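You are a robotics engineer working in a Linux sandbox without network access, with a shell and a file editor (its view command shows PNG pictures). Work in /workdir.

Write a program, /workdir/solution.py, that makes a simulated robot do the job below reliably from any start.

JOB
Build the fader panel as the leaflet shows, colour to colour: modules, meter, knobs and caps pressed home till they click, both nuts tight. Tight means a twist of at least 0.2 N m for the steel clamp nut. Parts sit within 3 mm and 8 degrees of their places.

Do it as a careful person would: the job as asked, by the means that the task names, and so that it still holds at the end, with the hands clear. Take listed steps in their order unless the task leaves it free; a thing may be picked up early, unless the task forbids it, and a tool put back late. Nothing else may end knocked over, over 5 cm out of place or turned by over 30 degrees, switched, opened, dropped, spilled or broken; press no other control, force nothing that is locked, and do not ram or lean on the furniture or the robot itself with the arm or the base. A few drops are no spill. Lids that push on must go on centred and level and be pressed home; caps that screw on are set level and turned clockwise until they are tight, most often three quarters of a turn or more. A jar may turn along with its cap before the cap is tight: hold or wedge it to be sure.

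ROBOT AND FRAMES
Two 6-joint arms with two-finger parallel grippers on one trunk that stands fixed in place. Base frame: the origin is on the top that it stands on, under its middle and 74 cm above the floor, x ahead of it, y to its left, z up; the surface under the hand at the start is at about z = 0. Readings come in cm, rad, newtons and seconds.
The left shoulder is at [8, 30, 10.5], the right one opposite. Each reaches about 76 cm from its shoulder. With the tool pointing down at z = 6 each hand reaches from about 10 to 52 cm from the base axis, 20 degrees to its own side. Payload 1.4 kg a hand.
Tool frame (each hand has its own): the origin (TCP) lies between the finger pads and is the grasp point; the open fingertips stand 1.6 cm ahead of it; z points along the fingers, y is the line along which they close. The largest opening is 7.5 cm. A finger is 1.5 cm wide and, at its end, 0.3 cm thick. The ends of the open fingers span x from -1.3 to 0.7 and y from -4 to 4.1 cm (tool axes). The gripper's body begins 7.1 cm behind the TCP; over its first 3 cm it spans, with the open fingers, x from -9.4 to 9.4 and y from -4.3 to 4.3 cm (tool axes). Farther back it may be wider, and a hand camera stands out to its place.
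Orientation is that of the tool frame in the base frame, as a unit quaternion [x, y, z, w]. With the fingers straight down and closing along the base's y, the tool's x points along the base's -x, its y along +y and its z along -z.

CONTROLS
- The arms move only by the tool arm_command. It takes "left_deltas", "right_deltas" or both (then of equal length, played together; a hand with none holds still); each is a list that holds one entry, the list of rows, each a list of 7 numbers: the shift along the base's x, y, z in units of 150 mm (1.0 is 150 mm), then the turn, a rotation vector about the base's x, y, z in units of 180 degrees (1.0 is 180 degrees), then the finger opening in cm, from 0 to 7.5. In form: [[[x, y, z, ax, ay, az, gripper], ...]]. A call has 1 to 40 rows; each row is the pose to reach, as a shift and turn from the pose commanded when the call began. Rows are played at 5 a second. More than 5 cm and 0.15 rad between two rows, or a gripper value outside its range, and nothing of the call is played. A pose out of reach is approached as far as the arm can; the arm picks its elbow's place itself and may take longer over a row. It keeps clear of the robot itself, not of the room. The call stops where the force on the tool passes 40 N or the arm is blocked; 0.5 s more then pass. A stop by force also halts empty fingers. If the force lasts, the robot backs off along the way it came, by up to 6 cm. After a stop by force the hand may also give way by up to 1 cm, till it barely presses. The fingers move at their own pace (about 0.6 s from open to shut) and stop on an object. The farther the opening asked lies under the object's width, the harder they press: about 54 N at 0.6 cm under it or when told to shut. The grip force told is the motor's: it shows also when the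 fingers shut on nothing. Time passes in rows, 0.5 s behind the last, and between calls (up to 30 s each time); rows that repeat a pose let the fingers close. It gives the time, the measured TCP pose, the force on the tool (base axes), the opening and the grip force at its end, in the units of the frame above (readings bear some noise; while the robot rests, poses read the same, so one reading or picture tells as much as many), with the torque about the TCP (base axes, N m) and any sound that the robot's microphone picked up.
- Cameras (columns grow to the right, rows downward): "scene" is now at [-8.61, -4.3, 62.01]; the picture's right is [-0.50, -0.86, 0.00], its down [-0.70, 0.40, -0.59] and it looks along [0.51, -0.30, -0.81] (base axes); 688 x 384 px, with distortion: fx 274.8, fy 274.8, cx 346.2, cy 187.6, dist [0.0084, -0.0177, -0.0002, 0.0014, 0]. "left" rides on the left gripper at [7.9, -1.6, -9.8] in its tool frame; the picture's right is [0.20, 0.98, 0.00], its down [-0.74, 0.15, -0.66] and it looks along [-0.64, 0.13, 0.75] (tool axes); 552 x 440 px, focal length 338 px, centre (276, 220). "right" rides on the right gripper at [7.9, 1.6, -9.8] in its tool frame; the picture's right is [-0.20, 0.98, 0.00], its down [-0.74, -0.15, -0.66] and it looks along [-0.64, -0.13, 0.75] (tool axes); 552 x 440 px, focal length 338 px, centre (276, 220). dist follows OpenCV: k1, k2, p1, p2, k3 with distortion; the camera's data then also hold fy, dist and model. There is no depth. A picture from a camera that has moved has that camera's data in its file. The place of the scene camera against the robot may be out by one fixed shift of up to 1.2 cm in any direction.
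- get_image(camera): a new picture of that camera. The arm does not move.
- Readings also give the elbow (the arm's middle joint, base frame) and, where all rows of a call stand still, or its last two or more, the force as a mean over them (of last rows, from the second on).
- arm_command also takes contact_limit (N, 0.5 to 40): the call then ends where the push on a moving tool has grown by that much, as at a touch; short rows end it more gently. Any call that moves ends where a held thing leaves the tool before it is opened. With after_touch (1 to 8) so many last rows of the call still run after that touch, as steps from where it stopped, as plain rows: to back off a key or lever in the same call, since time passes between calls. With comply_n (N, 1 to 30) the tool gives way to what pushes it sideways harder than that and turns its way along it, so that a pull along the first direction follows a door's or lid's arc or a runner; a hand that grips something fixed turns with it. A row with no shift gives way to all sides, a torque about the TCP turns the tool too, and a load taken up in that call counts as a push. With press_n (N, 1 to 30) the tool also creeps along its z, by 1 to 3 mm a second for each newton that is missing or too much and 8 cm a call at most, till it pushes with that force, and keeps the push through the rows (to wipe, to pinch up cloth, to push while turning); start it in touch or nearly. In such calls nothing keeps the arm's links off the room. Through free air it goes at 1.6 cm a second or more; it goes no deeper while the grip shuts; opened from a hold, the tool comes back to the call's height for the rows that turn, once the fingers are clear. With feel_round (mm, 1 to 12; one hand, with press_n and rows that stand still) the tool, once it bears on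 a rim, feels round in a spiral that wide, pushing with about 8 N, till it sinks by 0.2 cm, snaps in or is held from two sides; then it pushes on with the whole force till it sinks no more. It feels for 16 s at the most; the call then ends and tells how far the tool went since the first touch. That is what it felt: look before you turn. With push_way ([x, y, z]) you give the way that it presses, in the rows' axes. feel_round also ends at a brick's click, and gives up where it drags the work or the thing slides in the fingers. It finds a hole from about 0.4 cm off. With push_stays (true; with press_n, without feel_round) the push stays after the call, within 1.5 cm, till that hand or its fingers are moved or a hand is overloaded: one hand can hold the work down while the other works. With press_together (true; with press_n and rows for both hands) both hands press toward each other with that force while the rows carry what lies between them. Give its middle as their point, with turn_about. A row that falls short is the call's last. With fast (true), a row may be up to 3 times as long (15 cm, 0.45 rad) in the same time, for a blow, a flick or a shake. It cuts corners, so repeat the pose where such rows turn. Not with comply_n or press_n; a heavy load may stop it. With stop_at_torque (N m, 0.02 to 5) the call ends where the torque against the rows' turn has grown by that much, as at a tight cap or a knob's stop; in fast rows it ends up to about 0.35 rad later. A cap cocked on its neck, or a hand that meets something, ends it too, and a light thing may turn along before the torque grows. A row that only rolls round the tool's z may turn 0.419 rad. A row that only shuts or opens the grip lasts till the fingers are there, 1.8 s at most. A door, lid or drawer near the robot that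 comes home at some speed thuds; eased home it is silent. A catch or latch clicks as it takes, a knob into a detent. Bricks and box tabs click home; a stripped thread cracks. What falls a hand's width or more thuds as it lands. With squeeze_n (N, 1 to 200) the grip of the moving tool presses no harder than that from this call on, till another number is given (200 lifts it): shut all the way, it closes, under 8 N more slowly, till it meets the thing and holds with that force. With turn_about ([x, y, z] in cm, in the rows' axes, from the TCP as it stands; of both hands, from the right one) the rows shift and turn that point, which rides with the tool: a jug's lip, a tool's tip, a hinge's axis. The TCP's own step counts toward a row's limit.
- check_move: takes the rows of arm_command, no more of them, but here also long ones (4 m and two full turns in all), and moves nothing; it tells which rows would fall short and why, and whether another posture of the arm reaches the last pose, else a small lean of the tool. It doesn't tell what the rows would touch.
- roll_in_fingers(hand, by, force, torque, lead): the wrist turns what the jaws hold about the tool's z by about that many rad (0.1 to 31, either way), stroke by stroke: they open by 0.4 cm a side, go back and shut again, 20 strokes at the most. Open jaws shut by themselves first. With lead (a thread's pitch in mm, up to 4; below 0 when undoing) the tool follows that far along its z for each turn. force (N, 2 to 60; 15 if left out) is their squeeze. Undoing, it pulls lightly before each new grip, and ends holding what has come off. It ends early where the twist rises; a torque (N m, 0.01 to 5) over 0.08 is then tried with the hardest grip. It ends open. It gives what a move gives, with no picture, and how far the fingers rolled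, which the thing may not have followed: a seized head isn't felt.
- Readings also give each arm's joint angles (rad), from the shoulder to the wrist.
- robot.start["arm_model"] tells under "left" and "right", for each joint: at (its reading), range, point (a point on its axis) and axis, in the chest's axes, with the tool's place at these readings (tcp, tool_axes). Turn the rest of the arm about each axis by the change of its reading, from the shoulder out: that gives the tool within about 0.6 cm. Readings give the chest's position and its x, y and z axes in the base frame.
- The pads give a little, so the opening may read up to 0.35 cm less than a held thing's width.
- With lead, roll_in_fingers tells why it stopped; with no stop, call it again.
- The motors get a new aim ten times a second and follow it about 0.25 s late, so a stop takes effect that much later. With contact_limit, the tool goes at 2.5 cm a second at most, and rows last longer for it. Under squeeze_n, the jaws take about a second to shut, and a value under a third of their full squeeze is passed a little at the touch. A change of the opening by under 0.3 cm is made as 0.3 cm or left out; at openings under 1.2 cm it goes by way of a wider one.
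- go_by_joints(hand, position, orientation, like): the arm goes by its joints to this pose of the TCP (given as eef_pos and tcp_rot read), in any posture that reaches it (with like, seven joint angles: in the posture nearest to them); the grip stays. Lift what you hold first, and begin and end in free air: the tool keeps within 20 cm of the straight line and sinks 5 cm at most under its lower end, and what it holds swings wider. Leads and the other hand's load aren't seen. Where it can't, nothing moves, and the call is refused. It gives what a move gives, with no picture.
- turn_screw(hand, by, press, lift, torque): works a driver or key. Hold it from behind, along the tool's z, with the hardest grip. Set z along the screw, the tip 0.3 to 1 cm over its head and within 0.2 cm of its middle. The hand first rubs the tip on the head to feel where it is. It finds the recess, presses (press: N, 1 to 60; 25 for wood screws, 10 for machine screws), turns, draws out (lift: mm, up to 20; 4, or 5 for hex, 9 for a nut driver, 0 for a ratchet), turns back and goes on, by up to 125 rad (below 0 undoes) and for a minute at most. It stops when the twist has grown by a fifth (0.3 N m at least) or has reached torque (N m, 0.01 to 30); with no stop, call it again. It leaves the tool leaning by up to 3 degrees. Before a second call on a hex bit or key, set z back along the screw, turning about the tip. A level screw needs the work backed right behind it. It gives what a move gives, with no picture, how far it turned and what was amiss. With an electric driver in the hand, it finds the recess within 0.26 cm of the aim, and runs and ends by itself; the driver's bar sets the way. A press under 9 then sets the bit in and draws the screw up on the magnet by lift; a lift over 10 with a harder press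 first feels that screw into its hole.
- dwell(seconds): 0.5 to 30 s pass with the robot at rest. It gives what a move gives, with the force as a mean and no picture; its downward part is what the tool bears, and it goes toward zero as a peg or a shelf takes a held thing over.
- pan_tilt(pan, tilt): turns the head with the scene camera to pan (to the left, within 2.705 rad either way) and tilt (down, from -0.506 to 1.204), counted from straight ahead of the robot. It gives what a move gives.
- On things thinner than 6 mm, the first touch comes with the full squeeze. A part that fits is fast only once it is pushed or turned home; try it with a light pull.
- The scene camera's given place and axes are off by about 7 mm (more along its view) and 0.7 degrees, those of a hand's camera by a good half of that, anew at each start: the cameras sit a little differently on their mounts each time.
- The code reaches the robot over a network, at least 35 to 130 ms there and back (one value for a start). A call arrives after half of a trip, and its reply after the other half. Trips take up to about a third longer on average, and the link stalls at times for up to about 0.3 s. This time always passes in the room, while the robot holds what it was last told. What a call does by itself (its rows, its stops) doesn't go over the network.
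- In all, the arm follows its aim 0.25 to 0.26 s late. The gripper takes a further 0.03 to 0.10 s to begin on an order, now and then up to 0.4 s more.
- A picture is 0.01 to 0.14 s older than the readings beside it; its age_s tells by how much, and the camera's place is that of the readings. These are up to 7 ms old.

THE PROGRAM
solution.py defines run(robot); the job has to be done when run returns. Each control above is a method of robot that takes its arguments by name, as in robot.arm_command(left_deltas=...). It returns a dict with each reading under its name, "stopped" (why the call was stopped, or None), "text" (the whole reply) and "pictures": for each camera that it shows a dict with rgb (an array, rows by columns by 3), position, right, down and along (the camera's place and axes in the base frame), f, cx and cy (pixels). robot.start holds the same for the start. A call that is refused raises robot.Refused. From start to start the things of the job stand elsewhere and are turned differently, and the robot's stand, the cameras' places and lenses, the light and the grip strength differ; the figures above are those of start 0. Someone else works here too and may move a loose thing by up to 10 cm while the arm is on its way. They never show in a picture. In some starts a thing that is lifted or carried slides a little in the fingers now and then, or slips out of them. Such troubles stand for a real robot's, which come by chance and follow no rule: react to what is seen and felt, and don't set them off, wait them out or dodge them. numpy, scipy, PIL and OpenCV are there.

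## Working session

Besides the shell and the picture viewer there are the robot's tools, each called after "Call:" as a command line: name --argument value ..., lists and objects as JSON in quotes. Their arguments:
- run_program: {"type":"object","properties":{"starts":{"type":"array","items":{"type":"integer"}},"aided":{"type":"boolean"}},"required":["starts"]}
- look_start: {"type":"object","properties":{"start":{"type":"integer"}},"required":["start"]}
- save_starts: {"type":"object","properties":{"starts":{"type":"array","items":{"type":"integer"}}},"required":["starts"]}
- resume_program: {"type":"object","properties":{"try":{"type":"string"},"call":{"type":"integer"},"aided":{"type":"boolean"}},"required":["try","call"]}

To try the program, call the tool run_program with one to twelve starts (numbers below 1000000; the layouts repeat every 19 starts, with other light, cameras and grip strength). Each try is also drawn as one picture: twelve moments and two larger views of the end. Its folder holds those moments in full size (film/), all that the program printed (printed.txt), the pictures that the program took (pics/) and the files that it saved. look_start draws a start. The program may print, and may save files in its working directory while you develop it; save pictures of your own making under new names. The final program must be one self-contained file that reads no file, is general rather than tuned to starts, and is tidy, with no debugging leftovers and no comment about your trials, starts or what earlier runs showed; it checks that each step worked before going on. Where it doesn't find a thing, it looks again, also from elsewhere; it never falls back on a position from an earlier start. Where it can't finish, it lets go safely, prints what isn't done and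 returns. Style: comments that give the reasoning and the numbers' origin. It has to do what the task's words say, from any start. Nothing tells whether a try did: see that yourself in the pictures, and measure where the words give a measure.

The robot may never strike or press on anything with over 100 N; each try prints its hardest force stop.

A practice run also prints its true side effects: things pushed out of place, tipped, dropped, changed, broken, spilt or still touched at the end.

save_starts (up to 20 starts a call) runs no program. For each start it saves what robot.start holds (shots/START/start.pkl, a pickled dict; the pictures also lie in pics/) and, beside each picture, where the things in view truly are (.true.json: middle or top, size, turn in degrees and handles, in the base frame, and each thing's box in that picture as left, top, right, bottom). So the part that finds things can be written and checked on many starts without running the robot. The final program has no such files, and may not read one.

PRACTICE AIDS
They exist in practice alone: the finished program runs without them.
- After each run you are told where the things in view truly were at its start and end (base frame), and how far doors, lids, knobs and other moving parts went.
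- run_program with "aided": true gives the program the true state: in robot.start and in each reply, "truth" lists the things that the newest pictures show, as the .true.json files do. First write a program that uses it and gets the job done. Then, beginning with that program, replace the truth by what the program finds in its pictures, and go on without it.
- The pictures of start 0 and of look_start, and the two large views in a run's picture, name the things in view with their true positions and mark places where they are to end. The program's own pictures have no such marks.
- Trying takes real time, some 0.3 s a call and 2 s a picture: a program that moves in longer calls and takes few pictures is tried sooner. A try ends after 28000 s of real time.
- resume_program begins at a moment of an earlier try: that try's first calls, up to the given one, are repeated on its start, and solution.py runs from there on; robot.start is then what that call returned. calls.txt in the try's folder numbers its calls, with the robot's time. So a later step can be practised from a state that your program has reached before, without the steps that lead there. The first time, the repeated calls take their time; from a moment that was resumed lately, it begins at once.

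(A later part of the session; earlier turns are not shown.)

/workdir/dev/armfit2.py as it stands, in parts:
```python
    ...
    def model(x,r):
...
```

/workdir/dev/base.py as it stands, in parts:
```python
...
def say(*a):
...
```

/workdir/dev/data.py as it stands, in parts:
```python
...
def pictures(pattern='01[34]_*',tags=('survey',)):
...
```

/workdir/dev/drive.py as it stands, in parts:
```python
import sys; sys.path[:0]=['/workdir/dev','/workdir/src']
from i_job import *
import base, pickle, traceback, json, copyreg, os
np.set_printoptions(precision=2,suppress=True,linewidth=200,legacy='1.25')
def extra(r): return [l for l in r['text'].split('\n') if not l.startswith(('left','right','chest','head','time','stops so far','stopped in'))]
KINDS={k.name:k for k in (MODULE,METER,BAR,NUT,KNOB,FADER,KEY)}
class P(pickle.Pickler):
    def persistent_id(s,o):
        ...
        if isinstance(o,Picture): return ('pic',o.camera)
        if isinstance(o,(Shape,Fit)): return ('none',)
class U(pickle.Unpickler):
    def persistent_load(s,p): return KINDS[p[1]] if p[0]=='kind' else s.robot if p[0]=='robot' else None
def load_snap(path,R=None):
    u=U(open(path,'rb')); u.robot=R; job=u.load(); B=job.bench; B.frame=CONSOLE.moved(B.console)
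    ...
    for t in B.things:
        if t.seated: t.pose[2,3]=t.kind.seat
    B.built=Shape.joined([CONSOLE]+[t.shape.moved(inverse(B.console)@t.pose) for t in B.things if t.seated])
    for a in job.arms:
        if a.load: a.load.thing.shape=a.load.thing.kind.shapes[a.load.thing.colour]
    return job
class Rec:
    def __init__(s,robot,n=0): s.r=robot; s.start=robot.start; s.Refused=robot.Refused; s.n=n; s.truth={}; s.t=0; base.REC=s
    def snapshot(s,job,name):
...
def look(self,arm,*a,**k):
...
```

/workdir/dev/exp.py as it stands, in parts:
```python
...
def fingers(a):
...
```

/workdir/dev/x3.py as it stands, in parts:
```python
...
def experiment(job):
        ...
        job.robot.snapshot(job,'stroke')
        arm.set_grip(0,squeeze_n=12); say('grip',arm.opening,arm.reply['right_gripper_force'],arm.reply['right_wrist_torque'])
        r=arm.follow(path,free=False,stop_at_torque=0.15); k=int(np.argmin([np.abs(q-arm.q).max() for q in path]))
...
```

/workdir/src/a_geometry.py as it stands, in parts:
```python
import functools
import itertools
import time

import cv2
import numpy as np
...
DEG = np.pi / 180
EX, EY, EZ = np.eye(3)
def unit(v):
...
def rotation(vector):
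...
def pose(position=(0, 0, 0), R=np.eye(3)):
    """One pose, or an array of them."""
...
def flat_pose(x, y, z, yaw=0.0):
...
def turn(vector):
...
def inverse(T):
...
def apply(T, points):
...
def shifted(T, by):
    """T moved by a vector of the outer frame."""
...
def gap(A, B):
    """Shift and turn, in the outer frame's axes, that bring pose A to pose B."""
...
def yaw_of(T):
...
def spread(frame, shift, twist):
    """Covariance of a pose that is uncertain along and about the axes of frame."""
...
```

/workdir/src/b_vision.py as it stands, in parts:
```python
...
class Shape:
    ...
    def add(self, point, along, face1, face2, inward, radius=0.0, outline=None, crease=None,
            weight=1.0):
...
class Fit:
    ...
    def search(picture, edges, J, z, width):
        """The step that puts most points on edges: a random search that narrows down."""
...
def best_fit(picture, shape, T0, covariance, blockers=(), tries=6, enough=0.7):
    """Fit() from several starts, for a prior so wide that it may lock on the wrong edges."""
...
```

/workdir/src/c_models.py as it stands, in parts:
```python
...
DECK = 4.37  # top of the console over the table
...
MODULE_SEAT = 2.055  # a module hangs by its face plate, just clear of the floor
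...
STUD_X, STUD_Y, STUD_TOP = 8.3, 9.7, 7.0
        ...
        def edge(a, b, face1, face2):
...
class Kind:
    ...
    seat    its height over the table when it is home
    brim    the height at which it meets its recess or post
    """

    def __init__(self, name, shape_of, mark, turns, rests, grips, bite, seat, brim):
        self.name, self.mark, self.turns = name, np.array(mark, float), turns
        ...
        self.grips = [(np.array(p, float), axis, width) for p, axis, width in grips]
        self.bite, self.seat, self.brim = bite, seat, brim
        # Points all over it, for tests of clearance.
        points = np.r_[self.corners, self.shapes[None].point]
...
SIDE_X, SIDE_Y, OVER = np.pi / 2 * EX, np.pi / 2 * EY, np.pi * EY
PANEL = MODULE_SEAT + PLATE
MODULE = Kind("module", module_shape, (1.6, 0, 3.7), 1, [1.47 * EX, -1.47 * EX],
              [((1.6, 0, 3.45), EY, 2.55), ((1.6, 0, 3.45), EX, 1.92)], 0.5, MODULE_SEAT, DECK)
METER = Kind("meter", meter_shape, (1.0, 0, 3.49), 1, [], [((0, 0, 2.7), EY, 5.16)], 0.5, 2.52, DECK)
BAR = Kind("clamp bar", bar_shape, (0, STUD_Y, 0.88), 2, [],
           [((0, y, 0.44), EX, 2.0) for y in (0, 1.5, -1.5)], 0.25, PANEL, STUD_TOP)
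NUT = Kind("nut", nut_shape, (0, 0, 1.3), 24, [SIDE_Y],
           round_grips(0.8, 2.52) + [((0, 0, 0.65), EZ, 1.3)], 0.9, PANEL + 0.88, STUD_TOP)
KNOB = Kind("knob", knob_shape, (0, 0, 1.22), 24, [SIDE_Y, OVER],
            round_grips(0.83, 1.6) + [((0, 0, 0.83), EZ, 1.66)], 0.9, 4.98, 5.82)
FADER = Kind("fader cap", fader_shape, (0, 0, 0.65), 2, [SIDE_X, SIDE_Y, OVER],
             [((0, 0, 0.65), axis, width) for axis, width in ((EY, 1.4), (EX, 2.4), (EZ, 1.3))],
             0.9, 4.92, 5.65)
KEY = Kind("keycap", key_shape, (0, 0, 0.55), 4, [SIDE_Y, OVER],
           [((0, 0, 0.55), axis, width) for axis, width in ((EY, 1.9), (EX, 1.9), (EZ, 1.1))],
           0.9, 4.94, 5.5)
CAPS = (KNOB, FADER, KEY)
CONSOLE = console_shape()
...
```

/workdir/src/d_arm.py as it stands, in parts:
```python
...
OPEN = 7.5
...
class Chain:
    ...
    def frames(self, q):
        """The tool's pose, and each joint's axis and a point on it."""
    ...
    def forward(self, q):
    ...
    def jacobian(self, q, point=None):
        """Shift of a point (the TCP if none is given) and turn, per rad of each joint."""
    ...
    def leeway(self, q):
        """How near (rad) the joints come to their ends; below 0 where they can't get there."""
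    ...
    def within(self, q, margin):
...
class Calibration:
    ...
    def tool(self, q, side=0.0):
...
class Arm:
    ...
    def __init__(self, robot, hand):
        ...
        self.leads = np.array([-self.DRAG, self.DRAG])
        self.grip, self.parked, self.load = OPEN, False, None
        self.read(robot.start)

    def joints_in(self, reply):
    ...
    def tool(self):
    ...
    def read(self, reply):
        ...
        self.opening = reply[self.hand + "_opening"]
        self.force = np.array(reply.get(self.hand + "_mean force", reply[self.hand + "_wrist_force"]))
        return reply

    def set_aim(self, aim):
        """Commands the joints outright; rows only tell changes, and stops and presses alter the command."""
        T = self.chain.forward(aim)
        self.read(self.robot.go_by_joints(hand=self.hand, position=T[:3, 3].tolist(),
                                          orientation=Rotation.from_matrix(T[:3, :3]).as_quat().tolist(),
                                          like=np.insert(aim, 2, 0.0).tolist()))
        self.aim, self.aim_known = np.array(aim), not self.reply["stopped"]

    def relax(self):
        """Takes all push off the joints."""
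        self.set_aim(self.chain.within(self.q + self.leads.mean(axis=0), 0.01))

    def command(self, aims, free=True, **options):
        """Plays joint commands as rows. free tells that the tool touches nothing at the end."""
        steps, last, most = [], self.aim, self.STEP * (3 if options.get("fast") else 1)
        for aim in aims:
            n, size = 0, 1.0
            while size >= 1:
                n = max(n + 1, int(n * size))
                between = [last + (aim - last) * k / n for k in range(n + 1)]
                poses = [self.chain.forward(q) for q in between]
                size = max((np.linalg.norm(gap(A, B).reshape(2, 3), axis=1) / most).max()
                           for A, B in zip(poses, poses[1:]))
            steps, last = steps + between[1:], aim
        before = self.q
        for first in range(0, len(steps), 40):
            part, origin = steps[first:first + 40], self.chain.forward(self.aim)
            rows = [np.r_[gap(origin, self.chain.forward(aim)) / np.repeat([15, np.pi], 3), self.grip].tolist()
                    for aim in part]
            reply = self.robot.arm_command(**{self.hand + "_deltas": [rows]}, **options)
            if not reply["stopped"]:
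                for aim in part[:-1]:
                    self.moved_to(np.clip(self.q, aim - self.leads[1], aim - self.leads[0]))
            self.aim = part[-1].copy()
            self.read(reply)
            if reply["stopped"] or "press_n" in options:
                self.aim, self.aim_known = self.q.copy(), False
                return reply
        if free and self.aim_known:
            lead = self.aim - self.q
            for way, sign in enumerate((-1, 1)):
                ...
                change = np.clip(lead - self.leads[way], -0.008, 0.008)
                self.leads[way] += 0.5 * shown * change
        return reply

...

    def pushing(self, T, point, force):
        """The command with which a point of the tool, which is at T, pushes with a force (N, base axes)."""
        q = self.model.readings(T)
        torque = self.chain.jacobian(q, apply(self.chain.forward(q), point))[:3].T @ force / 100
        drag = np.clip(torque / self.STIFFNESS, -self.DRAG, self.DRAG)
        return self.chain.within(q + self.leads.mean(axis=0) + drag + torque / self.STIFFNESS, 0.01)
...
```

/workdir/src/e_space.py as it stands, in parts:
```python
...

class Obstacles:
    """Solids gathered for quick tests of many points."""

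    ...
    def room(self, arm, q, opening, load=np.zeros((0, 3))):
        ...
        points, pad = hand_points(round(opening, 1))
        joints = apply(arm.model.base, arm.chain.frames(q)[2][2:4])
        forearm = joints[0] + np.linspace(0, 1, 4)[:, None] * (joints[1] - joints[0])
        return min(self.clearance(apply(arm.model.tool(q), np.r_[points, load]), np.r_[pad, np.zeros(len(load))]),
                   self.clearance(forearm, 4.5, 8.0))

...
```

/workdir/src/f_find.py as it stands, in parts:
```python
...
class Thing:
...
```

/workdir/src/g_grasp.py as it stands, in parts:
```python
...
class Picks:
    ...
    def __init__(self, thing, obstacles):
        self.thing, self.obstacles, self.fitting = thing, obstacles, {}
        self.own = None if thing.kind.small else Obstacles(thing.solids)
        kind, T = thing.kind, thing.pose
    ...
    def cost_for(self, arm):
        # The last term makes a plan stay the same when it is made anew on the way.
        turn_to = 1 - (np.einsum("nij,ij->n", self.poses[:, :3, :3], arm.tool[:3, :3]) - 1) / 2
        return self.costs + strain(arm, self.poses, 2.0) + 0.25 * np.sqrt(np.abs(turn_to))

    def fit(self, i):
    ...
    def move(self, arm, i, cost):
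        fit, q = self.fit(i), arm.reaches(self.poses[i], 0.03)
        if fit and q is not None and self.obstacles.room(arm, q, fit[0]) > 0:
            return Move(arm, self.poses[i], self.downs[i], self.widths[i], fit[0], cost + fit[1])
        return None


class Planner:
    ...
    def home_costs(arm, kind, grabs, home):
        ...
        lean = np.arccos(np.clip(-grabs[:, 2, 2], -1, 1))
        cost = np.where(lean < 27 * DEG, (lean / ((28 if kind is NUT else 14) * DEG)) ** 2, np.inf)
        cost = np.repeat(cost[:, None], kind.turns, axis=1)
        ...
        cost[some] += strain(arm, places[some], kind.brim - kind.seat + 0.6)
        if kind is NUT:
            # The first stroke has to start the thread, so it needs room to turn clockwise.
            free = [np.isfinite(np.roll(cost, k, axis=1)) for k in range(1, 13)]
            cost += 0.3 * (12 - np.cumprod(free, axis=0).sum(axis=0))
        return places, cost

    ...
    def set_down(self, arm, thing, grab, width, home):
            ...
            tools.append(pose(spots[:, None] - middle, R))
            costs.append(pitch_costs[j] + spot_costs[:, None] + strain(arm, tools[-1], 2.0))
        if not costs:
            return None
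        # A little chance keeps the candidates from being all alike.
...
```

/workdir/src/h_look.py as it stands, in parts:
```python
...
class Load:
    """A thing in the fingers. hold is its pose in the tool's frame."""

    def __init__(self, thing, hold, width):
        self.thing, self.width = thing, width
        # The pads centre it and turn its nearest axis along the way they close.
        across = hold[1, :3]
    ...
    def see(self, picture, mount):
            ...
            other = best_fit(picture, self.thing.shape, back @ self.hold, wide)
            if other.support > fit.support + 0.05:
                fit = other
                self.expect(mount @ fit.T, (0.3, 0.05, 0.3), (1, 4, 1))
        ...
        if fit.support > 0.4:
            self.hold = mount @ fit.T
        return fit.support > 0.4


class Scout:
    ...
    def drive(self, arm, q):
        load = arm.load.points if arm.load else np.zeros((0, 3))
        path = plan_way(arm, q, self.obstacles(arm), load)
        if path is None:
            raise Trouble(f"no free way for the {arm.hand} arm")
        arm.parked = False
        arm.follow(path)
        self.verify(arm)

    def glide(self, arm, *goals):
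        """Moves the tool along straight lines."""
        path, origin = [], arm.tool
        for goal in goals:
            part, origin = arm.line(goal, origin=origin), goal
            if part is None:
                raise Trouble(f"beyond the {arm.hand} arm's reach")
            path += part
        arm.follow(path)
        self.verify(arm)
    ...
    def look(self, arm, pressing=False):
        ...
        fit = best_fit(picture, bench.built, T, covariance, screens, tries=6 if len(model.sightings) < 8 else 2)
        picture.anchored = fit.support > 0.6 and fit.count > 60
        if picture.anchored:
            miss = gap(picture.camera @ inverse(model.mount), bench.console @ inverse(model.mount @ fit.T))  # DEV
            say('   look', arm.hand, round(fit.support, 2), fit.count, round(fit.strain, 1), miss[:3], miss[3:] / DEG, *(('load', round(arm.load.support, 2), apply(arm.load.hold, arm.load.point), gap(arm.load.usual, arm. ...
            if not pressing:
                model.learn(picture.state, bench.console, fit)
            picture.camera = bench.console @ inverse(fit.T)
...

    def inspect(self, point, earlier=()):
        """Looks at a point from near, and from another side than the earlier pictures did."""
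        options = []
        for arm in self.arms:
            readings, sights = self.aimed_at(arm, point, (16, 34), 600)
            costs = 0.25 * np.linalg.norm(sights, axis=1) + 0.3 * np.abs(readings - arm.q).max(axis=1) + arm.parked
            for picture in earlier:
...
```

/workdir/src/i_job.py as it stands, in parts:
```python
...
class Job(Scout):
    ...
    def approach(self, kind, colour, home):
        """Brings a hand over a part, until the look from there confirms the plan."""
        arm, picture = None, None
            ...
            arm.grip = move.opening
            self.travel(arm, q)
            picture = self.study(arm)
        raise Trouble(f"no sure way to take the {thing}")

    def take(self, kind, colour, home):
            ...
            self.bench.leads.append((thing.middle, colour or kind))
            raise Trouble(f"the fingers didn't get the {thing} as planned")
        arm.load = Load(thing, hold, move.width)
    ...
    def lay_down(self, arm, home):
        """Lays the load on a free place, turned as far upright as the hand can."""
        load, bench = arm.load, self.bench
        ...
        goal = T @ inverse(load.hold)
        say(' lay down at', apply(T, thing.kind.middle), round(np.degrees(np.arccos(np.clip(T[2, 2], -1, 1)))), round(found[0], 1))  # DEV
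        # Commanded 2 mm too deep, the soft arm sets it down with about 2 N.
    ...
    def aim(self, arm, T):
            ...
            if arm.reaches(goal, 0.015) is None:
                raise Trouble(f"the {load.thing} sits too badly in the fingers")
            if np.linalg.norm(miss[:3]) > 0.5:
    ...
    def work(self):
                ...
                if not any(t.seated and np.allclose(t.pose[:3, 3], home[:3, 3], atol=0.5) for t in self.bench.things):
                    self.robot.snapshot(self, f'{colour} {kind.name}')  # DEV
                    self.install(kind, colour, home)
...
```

```bash
cd /workdir
python3 - <<'E'
def sub(path,*pairs):
    s=open(path).read()
    for a,b in pairs:
        assert s.count(a)==1,(path,a,s.count(a))
        s=s.replace(a,b)
    open(path,'w').write(s)
sub('src/c_models.py',
('''    brim    the height at which it meets its recess or post
''','''    brim    the height at which it meets its recess or post
    foot    half the length and width of what has to fit there
    play    how far off that may be set down
'''),
('grips, bite, seat, brim):','grips, bite, seat, brim, foot, play):'),
('''        self.bite, self.seat, self.brim = bite, seat, brim
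''','''        self.bite, self.seat, self.brim, self.play = bite, seat, brim, play
        self.feet = np.array([(x, y, 0) for x in (foot[0], -foot[0]) for y in (foot[1], -foot[1])], float)
'''),
('0.5, MODULE_SEAT, DECK)','\n              0.5, MODULE_SEAT, DECK, (7.45, 1.78), 0.1)'),
('0.5, 2.52, DECK)','\n             0.5, 2.52, DECK, (3.26, 2.26), 0.1)'),
('0.25, PANEL, STUD_TOP)','0.25, PANEL, STUD_TOP, (0, STUD_Y), 0.07)'),
('0.9, PANEL + 0.88, STUD_TOP)','0.9, PANEL + 0.88, STUD_TOP, (0, 0), 0.07)'),
('24, [SIDE_Y],','24, [SIDE_Y, OVER],'),
('0.9, 4.98, 5.82)','0.9, 4.98, 5.82, (0, 0), 0.06)'),
('0.9, 4.92, 5.65)','0.9, 4.92, 5.65, (0.6, 0.3), 0.08)'),
('0.9, 4.94, 5.5)','0.9, 4.94, 5.5, (0.4, 0.4), 0.055)'))
s=open('src/c_models.py').read().replace(', \n',',\n'); open('src/c_models.py','w').write(s)

sub('src/d_arm.py',
('''        self.grip, self.parked, self.load = OPEN, False, None
''','''        self.grip, self.parked, self.load = OPEN, False, None
        self.clicks = 0
'''),
('''        self.force = np.array(reply.get(self.hand + "_mean force", reply[self.hand + "_wrist_force"]))
        return reply
''','''        self.force = np.array(reply.get(self.hand + "_mean force", reply[self.hand + "_wrist_force"]))  # DEV
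        self.clicks += any(word in str(reply.get("heard")) for word in ("snap", "click"))
        return reply
'''),
('''    def set_aim(self, aim):
        """Commands the joints outright; rows only tell changes, and stops and presses alter the command."""
        T = self.chain.forward(aim)
        self.read(self.robot.go_by_joints(hand=self.hand, position=T[:3, 3].tolist(),
                                          orientation=Rotation.from_matrix(T[:3, :3]).as_quat().tolist(),
                                          like=np.insert(aim, 2, 0.0).tolist()))
        self.aim, self.aim_known = np.array(aim), not self.reply["stopped"]

    def relax(self):
        """Takes all push off the joints."""
        self.set_aim(self.chain.within(self.q + self.leads.mean(axis=0), 0.01))
''','''    def relax(self):
        """Takes all push off the joints. It commands them outright, while rows only tell changes."""
        aim = self.chain.within(self.q + self.leads.mean(axis=0), 0.01)
        T = self.chain.forward(aim)
        try:
            self.read(self.robot.go_by_joints(hand=self.hand, position=T[:3, 3].tolist(),
                                              orientation=Rotation.from_matrix(T[:3, :3]).as_quat().tolist(),
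                                              like=np.insert(aim, 2, 0.0).tolist()))
            self.aim, self.aim_known = aim, not self.reply["stopped"]
        except self.robot.Refused:
            # So near its own body, the arm has to leave by rows from the command that it has.
            pass

    def rows(self, aims):
        origin = self.chain.forward(self.aim)
        return {self.hand + "_deltas": [[np.r_[gap(origin, self.chain.forward(aim)) / np.repeat([15, np.pi], 3),
                                               self.grip].tolist() for aim in aims]]}

    def may_go(self, path, opening):
        """Whether the robot's guard against meeting itself lets the arm go along these readings."""
        grip, self.grip = self.grip, opening
        rows = self.rows(list(np.linspace(self.aim, path[0], 7)[1:-1]) + list(path))
        self.grip = grip
        try:
            answer = self.robot.check_move(**rows)["text"]
        except self.robot.Refused:
            return True
        # The rows before the path are no planned way, so it doesn't matter if they fall short.
        short = re.search(r"fall short: row ([\\d, ]+)", answer)
        return not short or "another posture" in answer and int(re.findall(r"\\d+", short[1])[0]) < 6 or int(
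            re.findall(r"\\d+", short[1])[-1]) < 6
'''),
('''            part, origin = steps[first:first + 40], self.chain.forward(self.aim)
            rows = [np.r_[gap(origin, self.chain.forward(aim)) / np.repeat([15, np.pi], 3), self.grip].tolist()
                    for aim in part]
            reply = self.robot.arm_command(**{self.hand + "_deltas": [rows]}, **options)
''','''            part = steps[first:first + 40]
            reply = self.robot.arm_command(**self.rows(part), **options)
'''),
('''            if reply["stopped"] or "press_n" in options:
''','''            # A stop or a row that falls short sets the command back to where the arm is.
            if reply["stopped"] or "out of reach" in reply["text"] or free and np.abs(self.aim - self.q).max() > 0.09:
'''),
('''                self.leads[way] += 0.5 * shown * change
''','''                self.leads[way] = np.clip(self.leads[way] + 0.5 * shown * change, -3 * self.DRAG, 3 * self.DRAG)
'''),
('''    def pushing(self, T, point, force):
        """The command with which a point of the tool, which is at T, pushes with a force (N, base axes)."""
        q = self.model.readings(T)
        torque = self.chain.jacobian(q, apply(self.chain.forward(q), point))[:3].T @ force / 100
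''','''    def lowered(self, q, point, depth):
        """Readings with a point of the tool that much lower, by the shoulder alone.

        That joint is level with the work, and while the others stick they add no scatter.
        """
        return q + np.eye(6)[1] * depth / -self.chain.jacobian(q, apply(self.chain.forward(q), point))[2, 1]

    def pushing(self, q, point, force, twist=0.0):
        """The command with which a point of the tool, which is at the readings q, pushes down (N)
        and twists clockwise (N m)."""
        J = self.chain.jacobian(q, apply(self.chain.forward(q), point))
        torque = -force * J[2] / 100 - twist * J[5]
'''))
sub('src/a_geometry.py',('import itertools\nimport time\n','import itertools\nimport re\nimport time  # DEV\n'))

sub('src/e_space.py',
('''class Obstacles:
''','''# The robot keeps its hands off its own body, going by its readings. These capsules (ends, radius)
# and spheres on the hand agree with check_move's answers to about 1 cm.
BODY = [((0, 0, 0), (0, 0, 8.6), 4.6), ((0, 0, 0), (0, 0, 70), 2.0)] + [
    capsule for y in (30, -30) for capsule in (((6, y, 0), (6, y, 9.2), 6.9), ((6, y - 7, 3.4), (6, y + 7, 3.4), 4.5))]
BODY_FROM, BODY_TO, BODY_RADIUS = (np.array(column, float) for column in zip(*BODY))


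def guard_room(T, opening):
    """How far a hand whose pose reads T (or each of many) is from where the robot's guard stops it."""
    half = opening / 2
    spheres = np.array([(9, 0, -9.7, 0), (-4.4, 0, -17.9, 2.7)] + [(x, side * y, z, radius) for side in (1, -1)
                       for x, y, z, radius in ((1.1, half - 0.5, -0.2, 0.9), (-2.7, half - 1.8, -5.8, 4.4), (-8.4, 4.8, -7.7, 0.5))])
    offset = (spheres[:, :3] @ np.swapaxes(T[..., :3, :3], -1, -2) + T[..., None, :3, 3])[..., None, :] - BODY_FROM
    along = BODY_TO - BODY_FROM
    share = np.clip((offset * along).sum(-1) / (along * along).sum(-1), 0, 1)
    return (np.linalg.norm(offset - share[..., None] * along, axis=-1) - BODY_RADIUS - spheres[:, 3:]).min(axis=(-1, -2))


class Obstacles:
'''),
('''        joints = apply(arm.model.base, arm.chain.frames(q)[2][2:4])
''','''        read, _, joints = arm.chain.frames(q)
        joints = apply(arm.model.base, joints[2:4])
'''),
('''                   self.clearance(forearm, 4.5, 8.0))''','''                   self.clearance(forearm, 4.5, 8.0), guard_room(read, opening) + 0.6)'''))

sub('src/g_grasp.py',
('''        return self.costs + strain(arm, self.poses, 2.0) + 0.25 * np.sqrt(np.abs(turn_to))
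''','''        room = guard_room(self.poses, 3.0)
        return (self.costs + strain(arm, self.poses, 2.0) + 0.25 * np.sqrt(np.abs(turn_to))
                + np.where(room > -2, 0.6 * np.maximum(2.5 - room, 0), np.inf))
'''),
('''        if fit and q is not None and self.obstacles.room(arm, q, fit[0]) > 0:
            return Move(arm, self.poses[i], self.downs[i], self.widths[i], fit[0], cost + fit[1])
        return None
''','''        if (arm, i) not in self.possible:
            self.possible[arm, i] = (fit and q is not None and self.obstacles.room(arm, q, fit[0]) > 0
                                     and self.allowed(arm, q, fit[0]))
        if self.possible[arm, i]:
            return Move(arm, self.poses[i], self.downs[i], self.widths[i], fit[0], cost + fit[1])
        return None

    def allowed(self, arm, q, opening):
        """Near the robot's body, only the robot can tell. The command leads the tool by some millimetres."""
        if guard_room(arm.chain.forward(q), opening) > 3:
            return True
        self.questions += 1
        above = raised(arm, q, 3)
        return self.questions < 80 and arm.may_go([above, q, q + np.sign(q - above) * arm.DRAG], opening)
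'''),
('''        self.thing, self.obstacles, self.fitting = thing, obstacles, {}
''','''        self.thing, self.obstacles = thing, obstacles
        self.fitting, self.possible, self.questions = {}, {}, 0
'''),
('''        if kind is NUT:
            # The first stroke has to start the thread, so it needs room to turn clockwise.
            free = [np.isfinite(np.roll(cost, k, axis=1)) for k in range(1, 13)]
            cost += 0.3 * (12 - np.cumprod(free, axis=0).sum(axis=0))
''',''),
('(lean / ((28 if kind is NUT else 14) * DEG)) ** 2','(lean / (14 * DEG)) ** 2'),
('''            costs.append(pitch_costs[j] + spot_costs[:, None] + strain(arm, tools[-1], 2.0))
''','''            costs.append(pitch_costs[j] + spot_costs[:, None] + strain(arm, tools[-1], 2.0)
                         + np.where(guard_room(tools[-1], 4.0) > 3, 0, np.inf))
'''))

sub('src/h_look.py',
('''    """A thing in the fingers. hold is its pose in the tool's frame."""

    def __init__(self, thing, hold, width):
        self.thing, self.width = thing, width
''','''    """A thing in the fingers. hold is its pose in the tool's frame, and origin the move that took it.

    One camera tells its distance only by its size, to a millimetre or two; farther is the
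    correction along the line of sight that contacts at known heights have shown.
    """

    def __init__(self, thing, hold, origin, farther):
        self.thing, self.origin, self.width, self.farther = thing, origin, origin.width, farther
'''),
('''            if other.support > fit.support + 0.05:
''','''            if other.support > fit.support + 0.08:
'''),
('''            self.hold = mount @ fit.T
        return fit.support > 0.4
''','''            self.hold = mount @ shifted(fit.T, self.farther * unit(apply(fit.T, self.point)))
        return fit.support > 0.4

    def touches(self, picture, T, height):
        """Learns from a picture that showed it at T while it bore on something of known height."""
        sight = unit(apply(T, self.point) - picture.camera[:3, 3])
        self.farther = float(np.clip(self.farther + 0.8 * (height - T[2, 3]) / sight[2], -0.3, 0.3))
'''),
('''        load = arm.load.points if arm.load else np.zeros((0, 3))
        path = plan_way(arm, q, self.obstacles(arm), load)
        if path is None:
            raise Trouble(f"no free way for the {arm.hand} arm")
        arm.parked = False
        arm.follow(path)
        self.verify(arm)
''','''        load = arm.load.points if arm.load else np.zeros((0, 3))
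        for _ in range(3):
            path = plan_way(arm, q, self.obstacles(arm), load)
            if path is None:
                raise Trouble(f"no free way for the {arm.hand} arm")
            arm.parked = False
            arm.follow(path)
            self.verify(arm)
            if np.abs(arm.q - q).max() < 0.07:
                return
            say('  fell short', arm.q - q)  # DEV
        raise Trouble(f"the {arm.hand} arm doesn't get there")
'''),
('''        picture.anchored = fit.support > 0.6 and fit.count > 60
''','''        picture.anchored = fit.support > (0.6 if len(model.sightings) < 8 else 0.5) and fit.count > 60
'''),
('''            if not pressing:
                model.learn''','''            if not pressing and fit.support > 0.6:
                model.learn'''))
E
cat > src/i_hands.py <<'E'
from h_look import *

# ---------------------------------------------------------------------------
# Taking parts and laying them down.
# ---------------------------------------------------------------------------


class Hands(Scout):
    HOVER = 3.0  # the last look at a part is from this far above the grip

    def __init__(self, robot):
        super().__init__(robot)
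        self.farther = {}  # for each hand and kind, the corrections of the parts that went home

    def approach(self, kind, colour, home):
        """Brings a hand over a part, until the look from there confirms the plan."""
        arm, picture = None, None
        for _ in range(8):
            thing = self.find(kind, colour)
            move = self.planner.plan(thing, home)
            say(' plan', thing, thing.middle, round(np.degrees(np.arccos(np.clip(thing.pose[2, 2], -1, 1)))), round(thing.doubt, 2), thing.sure, move and (move.arm.hand, move.direct, round(move.cost, 1), round(np.degrees(np.arccos(-move.pick[2, 2]))), move.opening))  # DEV
            fresh = picture in thing.views[:1]
            if move is None or fresh and not thing.sure:
                arm, picture = None, self.inspect(thing.middle, thing.views)
                continue
            q = move.arm.reaches(shifted(move.pick, -self.HOVER * move.down), 0.03)
            q = raised(move.arm, move.arm.model.readings(move.pick), self.HOVER) if q is None else q
            shift, twist = np.linalg.norm(gap(move.arm.tool, move.arm.model.tool(q)).reshape(2, 3), axis=1)
            if fresh and arm is move.arm and shift < 1.5 and twist < 0.35:
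                return thing, move
            arm = move.arm
            arm.grip = move.opening
            self.travel(arm, q)
            picture = self.study(arm)
        raise Trouble(f"no sure way to take the {thing}")

    def take(self, kind, colour, home):
        thing, move = self.approach(kind, colour, home)
        arm = move.arm
        arm.grip = move.opening
        self.glide(arm, shifted(move.pick, -2.0 * move.down), move.pick)
        arm.settle(move.pick, (0.15, 0.15, 0.1), 1.5 * DEG, tries=3)
        say(' at pick', gap(move.pick, arm.tool)[:3], arm.force)  # DEV
        self.bench.forget(thing)
        if np.linalg.norm(gap(move.pick, arm.tool)[:3]) < 0.5:
            hold = inverse(arm.tool) @ thing.pose
            arm.set_grip(0, squeeze_n=200)
            say(' gripped', arm.opening, move.width)  # DEV
            # The pads give by about a millimetre.
            if abs(arm.opening - move.width + 0.08) < 0.3:
                arm.load = Load(thing, hold, move, np.median(self.farther.get((arm.hand, kind), [0.0])))
                self.rise(arm, self.HOVER)
                self.watch(arm)
                return arm
        self.let_go(arm, move.opening)
        self.bench.leads.append((thing.middle, colour or kind))
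        raise Trouble(f"the fingers didn't get the {thing} as planned")

    def watch(self, arm, pressing=False):
        """A look that has to show the load in the fingers."""
        self.verify(arm)
        picture = self.look(arm, pressing)
        if not picture.shows_load:
            raise Trouble(f"the {arm.load.thing} isn't seen in the fingers")
        return picture

    def let_go(self, arm, opening):
        arm.load = None
        arm.relax()
        arm.set_grip(opening)
        self.rise(arm, self.HOVER)

    def lay_down(self, arm, home):
        """Lays the load on a free place, turned as far upright as the hand can."""
        load = arm.load
        for _ in range(4):
            found = self.planner.set_down(arm, load.thing, inverse(load.hold), load.width, home)
            if found is None:
                break
            T = found[1] @ load.hold
            self.travel(arm, raised(arm, arm.model.readings(found[1]), self.HOVER))
            self.study(arm)
            moved = np.linalg.norm(gap(T, found[1] @ load.hold).reshape(2, 3), axis=1) > (0.4, 0.1)
            if not moved.any() and Obstacles(self.bench.solids()).clearance(apply(T, load.thing.kind.points)) > 0.8:
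                say(' lay down at', apply(T, load.thing.kind.middle), round(np.degrees(np.arccos(np.clip(T[2, 2], -1, 1)))), round(found[0], 1))  # DEV
                return self.release_at(arm, T @ inverse(load.hold))
        self.put_back(arm)

    def put_back(self, arm):
        """Returns the load to where it was taken from."""
        load, goal = arm.load, arm.load.origin.pick
        self.travel(arm, raised(arm, arm.model.readings(goal), self.HOVER))
        sunk = load.thing.level - apply(goal, load.points)[:, 2].min()
        say(' put back', sunk)  # DEV
        self.release_at(arm, shifted(goal, max(sunk, 0) * EZ))

    def release_at(self, arm, goal):
        load = arm.load
        kind, T = load.thing.kind, goal @ load.hold
        # Commanded 2 mm too deep, the soft arm sets it down with about 2 N.
        self.glide(arm, shifted(goal, 1.5 * EZ), shifted(goal, -0.2 * EZ), free=False)
        self.let_go(arm, load.width + RELEASE + 0.6)
        R = righted(T[:3, :3])
        lying = Thing(kind, load.thing.colour, pose(apply(T, kind.middle) - R @ kind.middle, R))
        lying.pose = lying.rested()
        self.bench.things.append(lying)
        self.study(arm)

    def free_hands(self, home):
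        """After trouble: gets whatever is held safely out of the fingers."""
        for arm in self.arms:
            for way in (lambda: self.lay_down(arm, home), lambda: self.put_back(arm), lambda: self.put_back(arm)):
                if arm.load:
                    try:
                        way()
                    except Trouble as trouble:
                        say('TROUBLE in freeing', trouble)  # DEV
                        continue
E
cat > src/j_job.py <<'E'
from i_hands import *

# ---------------------------------------------------------------------------
# Putting the parts in.
# ---------------------------------------------------------------------------


class Fitter(Hands):
    # Where a part is aimed at each try, in units of its play: later tries search round the best guess.
    SEARCH = [np.zeros(3)] * 4 + [(1 + k / 8) * rotation(2.4 * k * EZ)[0] for k in range(12)]
    PRESSES = (13, 20, 27, 33)  # N: push fits take up to about 25, and a call stops at 40

    def aim(self, arm, T):
        """Brings the load just above T, by the pictures. Returns its height over it."""
        load, kind = arm.load, arm.load.thing.kind
        reach = np.abs(kind.feet).max(axis=0) + 1e-6
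        twist = np.minimum(np.array([0.1 / reach[1], 0.1 / reach[0], 0.7 * kind.play / reach.max()]), 1.3 * DEG)
        for attempt in range(8):
            self.watch(arm)
            point = load.hold[:3, 3]
            height = (arm.tool @ load.hold)[2, 3] - T[2, 3]
            landing = arm.model.tool(arm.lowered(arm.here, point, height)) @ load.hold
            miss = max(np.linalg.norm((apply(landing, kind.feet) - apply(T, kind.feet))[:, :2], axis=1).max() / kind.play,
                       np.abs(gap(T, landing)[3:5] / twist[:2]).max() / 1.8)
            say('  aim', round(miss, 1), round(height, 2), gap(T, landing)[:2], gap(T, landing)[3:] / DEG)  # DEV
            # The joints stick and slip by about a millimetre, so the wish for precision is eased by and by.
            if 0.05 < height < 0.8 and miss < 1 + 0.15 * attempt or attempt == 7:
                return height
            q = arm.reaches(T @ inverse(load.hold), 0.015)
            if q is None:
                raise Trouble(f"the {load.thing} sits too badly in the fingers")
            goal = arm.model.tool(arm.lowered(q, point, -np.clip(height, 0.3, 0.5)))
            if np.linalg.norm(gap(arm.tool, goal)[:3]) > 1.0:
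                self.glide(arm, goal)
            arm.settle(goal, (0.8 * kind.play, 0.8 * kind.play, 0.2), twist, point, tries=3)

    def gauge(self, arm):
        """The picture and pose of a load that bears on something, and the height of its highest foot."""
        drift = arm.model.drift
        picture = self.watch(arm, pressing=True)
        T, arm.model.drift = arm.tool @ arm.load.hold, drift
        return picture, T, apply(T, arm.load.thing.kind.feet)[:, 2].max()

    def push(self, arm, T, force):
        """Pushes the load, which is about at T, straight down."""
        q = arm.model.readings(T @ inverse(arm.load.hold))
        arm.command([arm.pushing(arm.here if q is None else q, arm.load.hold[:3, 3], force)], free=False)

    def enter(self, arm, brim, height):
        """Lowers the load on its recess or post. False if it stays on top."""
        load, kind = arm.load, arm.load.thing.kind
        # Commanded 7 mm past the brim, the arm presses with about 5 N if the part doesn't go in.
        arm.follow([arm.lowered(arm.here, load.hold[:3, 3], share * (height + 0.7)) for share in (0.5, 1)], free=False)
        picture, T, top = self.gauge(arm)
        say(' ## dip', kind.name, gap(brim, T)[:3], round(top - kind.brim, 2), gap(brim, T)[3:] / DEG, arm.force, round(load.farther, 2))  # DEV
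        if kind.small and top > kind.brim - 0.25 and np.linalg.norm(gap(brim, T)[:2]) < 2 * kind.play:
            self.push(arm, brim, 12)
            picture, T, top = self.gauge(arm)
            say(' ## firm', kind.name, gap(brim, T)[:3], round(top - kind.brim, 2), gap(brim, T)[3:] / DEG, arm.force)  # DEV
        if top < kind.brim - 0.25:
            return True
        if kind.small and picture.anchored:
            load.touches(picture, T, kind.brim)
        return False

    def slide_home(self, arm, target, clicks):
        """Takes a load that has entered all the way down. False if it sticks or doesn't click."""
        load, kind = arm.load, arm.load.thing.kind
        end = shifted(target, THREAD * EZ) if kind is NUT else target
        if kind not in CAPS:
            arm.follow(arm.line(shifted(end, -0.15 * EZ) @ inverse(load.hold), 0.6) or [arm.here], free=False)
            self.push(arm, end, 4)
            _, T, top = self.gauge(arm)
            say(' ## slid', kind.name, gap(end, T)[:3], round(top - end[2, 3], 2), gap(end, T)[3:] / DEG, arm.force)  # DEV
            # The catch of a push fit begins 2 mm above its seat.
            if top > end[2, 3] + (0.3 if kind in (BAR, NUT) else 0.6):
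                return False
        if kind not in (BAR, NUT):
            for force in self.PRESSES:
                if arm.clicks == clicks and not arm.reply["stopped"]:
                    self.push(arm, target, force)
                    say('  press', force, arm.force)  # DEV
            if not arm.aim_known:
                arm.relax()
            self.push(arm, target, 1)
            picture, T, top = self.gauge(arm)
            say(' ## home', kind.name, arm.hand, gap(target, T)[:3], round(top - kind.seat, 2), gap(target, T)[3:] / DEG, 'cam', picture.camera[:3, :3].T @ gap(target, T)[:3], round(load.farther, 2))  # DEV
            if arm.clicks == clicks or top > kind.seat + 0.35:
                return False
            if kind.small and picture.anchored:
                load.touches(picture, T, kind.seat)
                self.farther.setdefault((arm.hand, kind), []).append(load.farther)
        return True

    def put_in(self, arm, target):
        load = arm.load
        thing, kind = load.thing, load.thing.kind
        brim = shifted(target, (kind.brim - kind.seat) * EZ)
        self.travel(arm, raised(arm, arm.model.readings(brim @ inverse(load.hold)), 1.2))
        obstacles, stuck = self.planner.obstacles(), 0
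        for offset in self.SEARCH:
            height = self.aim(arm, shifted(brim, kind.play * offset))
            if stuck == 3 or not obstacles.admit(shifted(target, 0.3 * EZ) @ inverse(load.hold), arm.opening + 0.4, 0):
                break
            above, clicks = arm.lowered(arm.here, load.hold[:3, 3], height - 0.45), arm.clicks
            if self.enter(arm, brim, height):
                if self.slide_home(arm, target, clicks):
                    self.let_go(arm, load.width + RELEASE)
                    return self.confirm(arm, thing, shifted(target, THREAD * EZ) if kind is NUT else target)
                stuck += 1
                arm.follow(arm.line(arm.model.tool(above), 0.6) or [above], free=False)
            else:
                arm.follow([above], free=False)
        raise Trouble(f"the {thing} doesn't go in")

    def confirm(self, arm, thing, target):
        """Checks that a part has stayed in its place after the fingers have left."""
        bench = self.bench
        for again in (False, True):
            if again:
                arm = self.view(apply(target, thing.kind.mark), [picture])
            picture = self.look(arm)
            T = inverse(picture.camera) @ target
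            fit = best_fit(picture, thing.shape, T, spread(T, (0.05, 0.05, 0.2), 1.0 * DEG), bench.screens(picture), tries=2)
            miss = gap(target, picture.camera @ fit.T)
            say(' confirm', thing, round(fit.support, 2), fit.count, miss[:3], miss[3:] / DEG)  # DEV
            if fit.support > 0.4 and np.abs(miss[:3]).max() < 0.35:
                bench.seat(thing, target)
                return thing
        bench.leads.append((apply(target, thing.kind.middle), thing.colour or thing.kind))
        raise Trouble(f"the {thing} hasn't stayed in its place")


# ---------------------------------------------------------------------------
# The nuts.
# ---------------------------------------------------------------------------

THREAD = 0.6  # a nut slides down its stud until it is this far above the bar
LEAD = 0.1 / (2 * np.pi)  # and then sinks by this much per rad


class Screwing:
    """A nut on its stud, and the stroke with which an arm turns it: readings, clockwise round its axis."""

    STEPS = 48  # to a full turn
    PAD = np.array([0.05, 0, 1.0])  # the point between the pads that is on the nut's axis
    WIDE = 4.6  # the opening that clears the nut on the quick way back
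    TIGHT = 0.36  # N m as read: 0.2 is asked for, and the joints' friction reads as about 0.06

    def __init__(self, job, nut, arm):
        self.job, self.nut, self.heights, self.turned = job, nut, [THREAD], 0.0
        self.seat = pose((*nut.pose[:2, 3], NUT.seat), nut.pose[:3, :3])
        obstacles, best = job.planner.obstacles(nut), -np.inf
        for other, pitch in itertools.product(job.arms, PITCHES[2:-2]):
            R = turned(tool_pose(np.zeros(3), 0, pitch)[:3, :3], self.STEPS)[::-1]
            poses = pose(self.seat[:3, 3] + 1.05 * EZ - R @ self.PAD, R)
            readings = other.model.rough_readings(poses)
            good = other.chain.leeway(readings) > 0.07
            good[good] = [obstacles.room(other, q, self.WIDE) > 0.1 for q in readings[good]]
            runs = np.cumprod([np.roll(good, -k) for k in range(self.STEPS)], axis=0).sum(axis=0)
            merit = runs.max() - abs(pitch) / (4 * DEG) + 4 * (other is arm)
            if runs.max() > 4 and merit > best:
                best, self.arm, self.poses = merit, other, np.roll(poses, -np.argmax(runs), axis=0)[:runs.max()]
        if best == -np.inf:
            raise Trouble("no room to turn the nut")
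        say(' ring', self.arm.hand, len(self.poses), round(np.degrees(np.arccos(-self.poses[0][2, 2]))))  # DEV

    @property
    def height(self):
        """Over the bar. One picture tells it to a millimetre, so the last five are carried on by the turns."""
        return float(np.median(self.heights[-5:]))

    def path(self, poses, depth=0.0):
        # The last picture's correction holds for one roll of the hand only.
        self.arm.model.drift = np.eye(4)
        return [self.arm.chain.within(self.arm.model.readings(shifted(T, -depth * EZ)), 0.04) for T in poses]

    @property
    def progress(self):
        """The step of the stroke that the hand is at."""
        return int(np.argmax(np.einsum("nij,ij->n", self.poses[:, :3, :3], self.arm.tool[:3, :3])))

    def measure(self):
        picture = self.job.look(self.arm)
        T = inverse(picture.camera) @ self.nut.pose
        fit = best_fit(picture, self.nut.shape, T, spread(T, (0.04, 0.04, 0.25), 1 * DEG), tries=2)
        if fit.support > 0.5 and picture.anchored:
            self.heights.append((picture.camera @ fit.T)[2, 3] - NUT.seat)
        say('  nut', round(fit.support, 2), round(self.heights[-1], 2), round(self.height, 2), 'turns', round(self.turned / 2 / np.pi, 2))  # DEV
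        self.job.bench.seat(self.nut, shifted(self.seat, max(self.height, 0) * EZ))

    def go_round(self, step):
        """Opens the fingers and brings them to a step of the stroke."""
        arm, job = self.arm, self.job
        if np.linalg.norm(apply(arm.tool, self.PAD) - self.seat[:3, 3] - EZ) > 1.5:
            arm.grip = self.WIDE
            job.travel(arm, raised(arm, self.path(self.poses[step:step + 1])[0], 2.5))
            job.glide(arm, self.poses[step])
        else:
            arm.set_grip(self.WIDE)
            way = np.linspace(self.progress, step, abs(step - self.progress) // 3 + 2).round().astype(int)
            arm.follow(self.path(self.poses[way[1:]]), free=False, fast=True)
            job.verify(arm)

    def grip(self, force):
        self.arm.set_grip(0, squeeze_n=force)
        if abs(self.arm.opening - 2.45) > 0.35:
            raise Trouble("the fingers aren't on the nut")

    def stroke(self, first=0, last=None, depth=0.0, **options):
        """Turns the gripped nut. True if the twist stopped that."""
        arm, last = self.arm, len(self.poses) - 1 if last is None else last
        way = np.linspace(first, last, abs(last - first) // (3 if "fast" in options else 1) + 1).round().astype(int)
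        arm.follow(self.path(self.poses[way], depth), free=False, **options)
        angle = (self.progress - first) * 2 * np.pi / self.STEPS
        self.turned += angle
        self.heights = [height - LEAD * angle for height in self.heights]
        say('  stroke', self.progress, arm.reply[arm.hand + '_wrist_torque'], arm.force, arm.opening)  # DEV
        if "torque" in str(arm.reply["stopped"]):
            return True
        self.job.verify(arm)
        return False

    def run_down(self, height):
        """Turns the nut with a light grip, which slips before it can strain anything, down to a height
        or until it bears."""
        for _ in range(12 * self.STEPS // len(self.poses)):
            self.go_round(0)
            self.measure()
            if self.height < height:
                return
            self.grip(12)
            # While the thread has yet to take, the nut is pushed down with about 3 N.
            options = dict(fast=True) if 0.28 < self.height < THREAD - 0.05 else dict(stop_at_torque=0.15)
            if self.stroke(depth=0.3 * (self.height > THREAD - 0.1), **options) and self.height < 0.3:
                return
        raise Trouble("the nut doesn't go down")

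    def tighten(self):
        """Twists harder and harder until the nut stands the full twist without turning on."""
        arm = self.arm
        for _ in range(5):
            self.go_round(len(self.poses) // 4)
            arm.settle(self.poses[len(self.poses) // 4], 0.2, 3 * DEG, tries=2)
            self.grip(200)
            # Rows of 0.03 rad, so that the late stop adds little to the twist.
            ends = self.path(self.poses[self.progress:self.progress + 10])
            arm.follow([q for a, b in zip(ends, ends[1:]) for q in np.linspace(a, b, 5)[1:]], free=False, stop_at_torque=0.25)
            say('  slow', self.progress, arm.reply[arm.hand + '_wrist_torque'], arm.force)  # DEV
            if not arm.reply["stopped"]:
                continue
            arm.relax()
            rest = arm.here
            for twist in (0.25, 0.35, 0.45, 0.55):
                arm.command([arm.pushing(rest, self.PAD, 0, twist)] * 3, free=False)
                read = arm.reply[arm.hand + "_wrist_torque"][2]
                say('  twist', twist, arm.reply[arm.hand + '_wrist_torque'], arm.force, round(yaw_of(arm.tool @ inverse(arm.model.tool(rest))), 3))  # DEV
                if read >= self.TIGHT:
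                    return
        raise Trouble("the nut doesn't get tight")

    def leave(self):
        self.job.let_go(self.arm, self.WIDE)


# ---------------------------------------------------------------------------
# The job.
# ---------------------------------------------------------------------------


class Job(Fitter):
    def __init__(self, robot):
        super().__init__(robot)
        self.done, self.nuts, self.tight = set(), [], False

    def install(self, kind, colour, home):
        """Fetches a part and puts it in; one that lies badly is first laid down better."""
        troubles = 0
        for _ in range(12):
            try:
                arm = self.take(kind, colour, home)
                target = self.planner.way_home(arm, home) if arm.load.origin.direct else None
                if target is not None:
                    return self.put_in(arm, target), arm
                self.lay_down(arm, home)
            except Trouble as trouble:
                say('TROUBLE', trouble)  # DEV
                self.free_hands(home)
                troubles += 1
                if troubles == 5:
                    break
        return None, None

    def clamp(self):
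        """Tightens the nuts in turn. One alone would lever the bar up over the modules' edge."""
        for screwing, run in zip((self.nuts[::-1] * 2), (True, True, False, False)):
            self.robot.snapshot(self, 'clamp')  # DEV
            if run:
                screwing.run_down(-0.3)
            screwing.tighten()
            screwing.leave()
        self.tight = True

    def work(self):
        if self.bench is None:  # DEV
            self.survey()
        for step in STEPS:
            for part in step * 2:
                kind, colour, x, y = part
                if part not in self.done:
                    self.robot.snapshot(self, f'{colour} {kind.name}')  # DEV
                    thing, arm = self.install(kind, colour, self.bench.console @ flat_pose(x, y, kind.seat))
                    if thing:
                        self.done.add(part)
                    if thing and kind is NUT:
                        self.nuts.append(Screwing(self, thing, arm))
                        self.robot.snapshot(self, 'screw')  # DEV
                        self.nuts[-1].run_down(0.3)
                        if len(self.nuts) == 1:
                            self.nuts[-1].leave()
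            if kind is NUT and not self.tight:
                self.clamp()
        for arm in self.arms:
            if not arm.parked:
                self.park(arm)
E
rm src/i_job.py; sed -i 's/from i_job import/from j_job import/' dev/*.py
python3 - <<'E'
import re
s=open('/workdir/src/h_look.py').read()
s=s.replace('''    def glide(self, arm, *goals):''','''    def glide(self, arm, *goals, free=True):''').replace('''            path += part
        arm.follow(path)''','''            path += part
        arm.follow(path, free=free)''')
s=s.replace('''    def inspect(self, point, earlier=()):
        """Looks at a point from near, and from another side than the earlier pictures did."""
''','''    def inspect(self, point, earlier=()):
        return self.study(self.view(point, earlier))

    def view(self, point, earlier=()):
        """Brings a camera near a point, on another side than the earlier pictures were. Returns its arm."""
''').replace('''                self.travel(arm, q)
                return self.study(arm)
''','''                self.travel(arm, q)
                return arm
''')
open('/workdir/src/h_look.py','w').write(s)
s=open('/workdir/dev/drive.py').read()
s=s.replace("if not l.startswith(('left','right','chest','head','time','stops so far','stopped in'))]","if not l.startswith(('left_','right_','left joints','right joints','chest','head ','time','stops so far','stopped in'))]")
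s=s.replace('''    return job
class Rec''','''    if not hasattr(job,'done'):
        job.farther={}; job.nuts=[]; job.tight=False; job.done=set()
        for a in job.arms: a.clicks=0; del a.model.sightings[12:]
        for st in STEPS:
            for p in st:
                if any(t.seated and t.kind is p[0] and t.colour==p[1] for t in B.things): job.done.add(p)
    return job
class Rec''')
s=s.replace("if isinstance(o,(Shape,Fit)): return ('none',)","if isinstance(o,(Shape,Fit)): return ('none',)")
s=s.replace("        if t.seated: t.pose[2,3]=t.kind.seat\n","        if t.seated and t.kind is not NUT: t.pose[2,3]=t.kind.seat\n")
s=s.replace("class U(pickle.Unpickler):\n","class U(pickle.Unpickler):\n    def find_class(s,m,n): return super().find_class('j_job' if m=='i_job' else m,n)\n")
open('/workdir/dev/drive.py','w').write(s)
E
cat > solution.py <<'E'
import os; os.environ['OPENBLAS_NUM_THREADS']='1'
import sys; sys.path[:0]=['/workdir/dev','/workdir/src']
from drive import run
E
cat > /tmp/a.py <<'E'
import sys; sys.path[:0]=['/workdir/dev','/workdir/src']
from drive import *
job=load_snap('/workdir/runs/015_start6/snap_252.pkl')
os.chdir('/tmp')
C0=job.bench.console
for yc in (-23.5,-13.5,-8.5,-3.5,6.5):
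  for y in (9.7,-9.7):
    C=flat_pose(30,yc,0); job.bench.console=C; job.bench.room=room_solids(C); job.bench.frame=CONSOLE.moved(C); job.bench.things=[]; job.bench.blocks=[]
    t=time.time(); s=Screwing(job,Thing(NUT,None,C@flat_pose(8.3,y,6.2)),None); print(yc,y,s.arm.hand,len(s.poses),np.degrees(np.arccos(-s.poses[0][2,2])).round(),round(time.time()-t,1))
E
python3 /tmp/a.py; grep -m2 heard runs/015_start6/dev.txt; echo "015_start6 252" > dev/resume.txt
```

```text
-23.5 9.7 right 32 0.0 0.1
-23.5 -9.7 right 33 0.0 0.1
-13.5 9.7 left 31 6.0 0.2
-13.5 -9.7 right 34 6.0 0.1
-8.5 9.7 left 32 0.0 0.2
-8.5 -9.7 right 32 0.0 0.1
-3.5 9.7 left 32 0.0 0.1
-3.5 -9.7 right 32 0.0 0.1
6.5 9.7 left 33 0.0 0.1
6.5 -9.7 left 31 6.0 0.2
93 122s    ! arm_command None ['heard: snap']
128 153s    ! arm_command None ['heard: snap']
```

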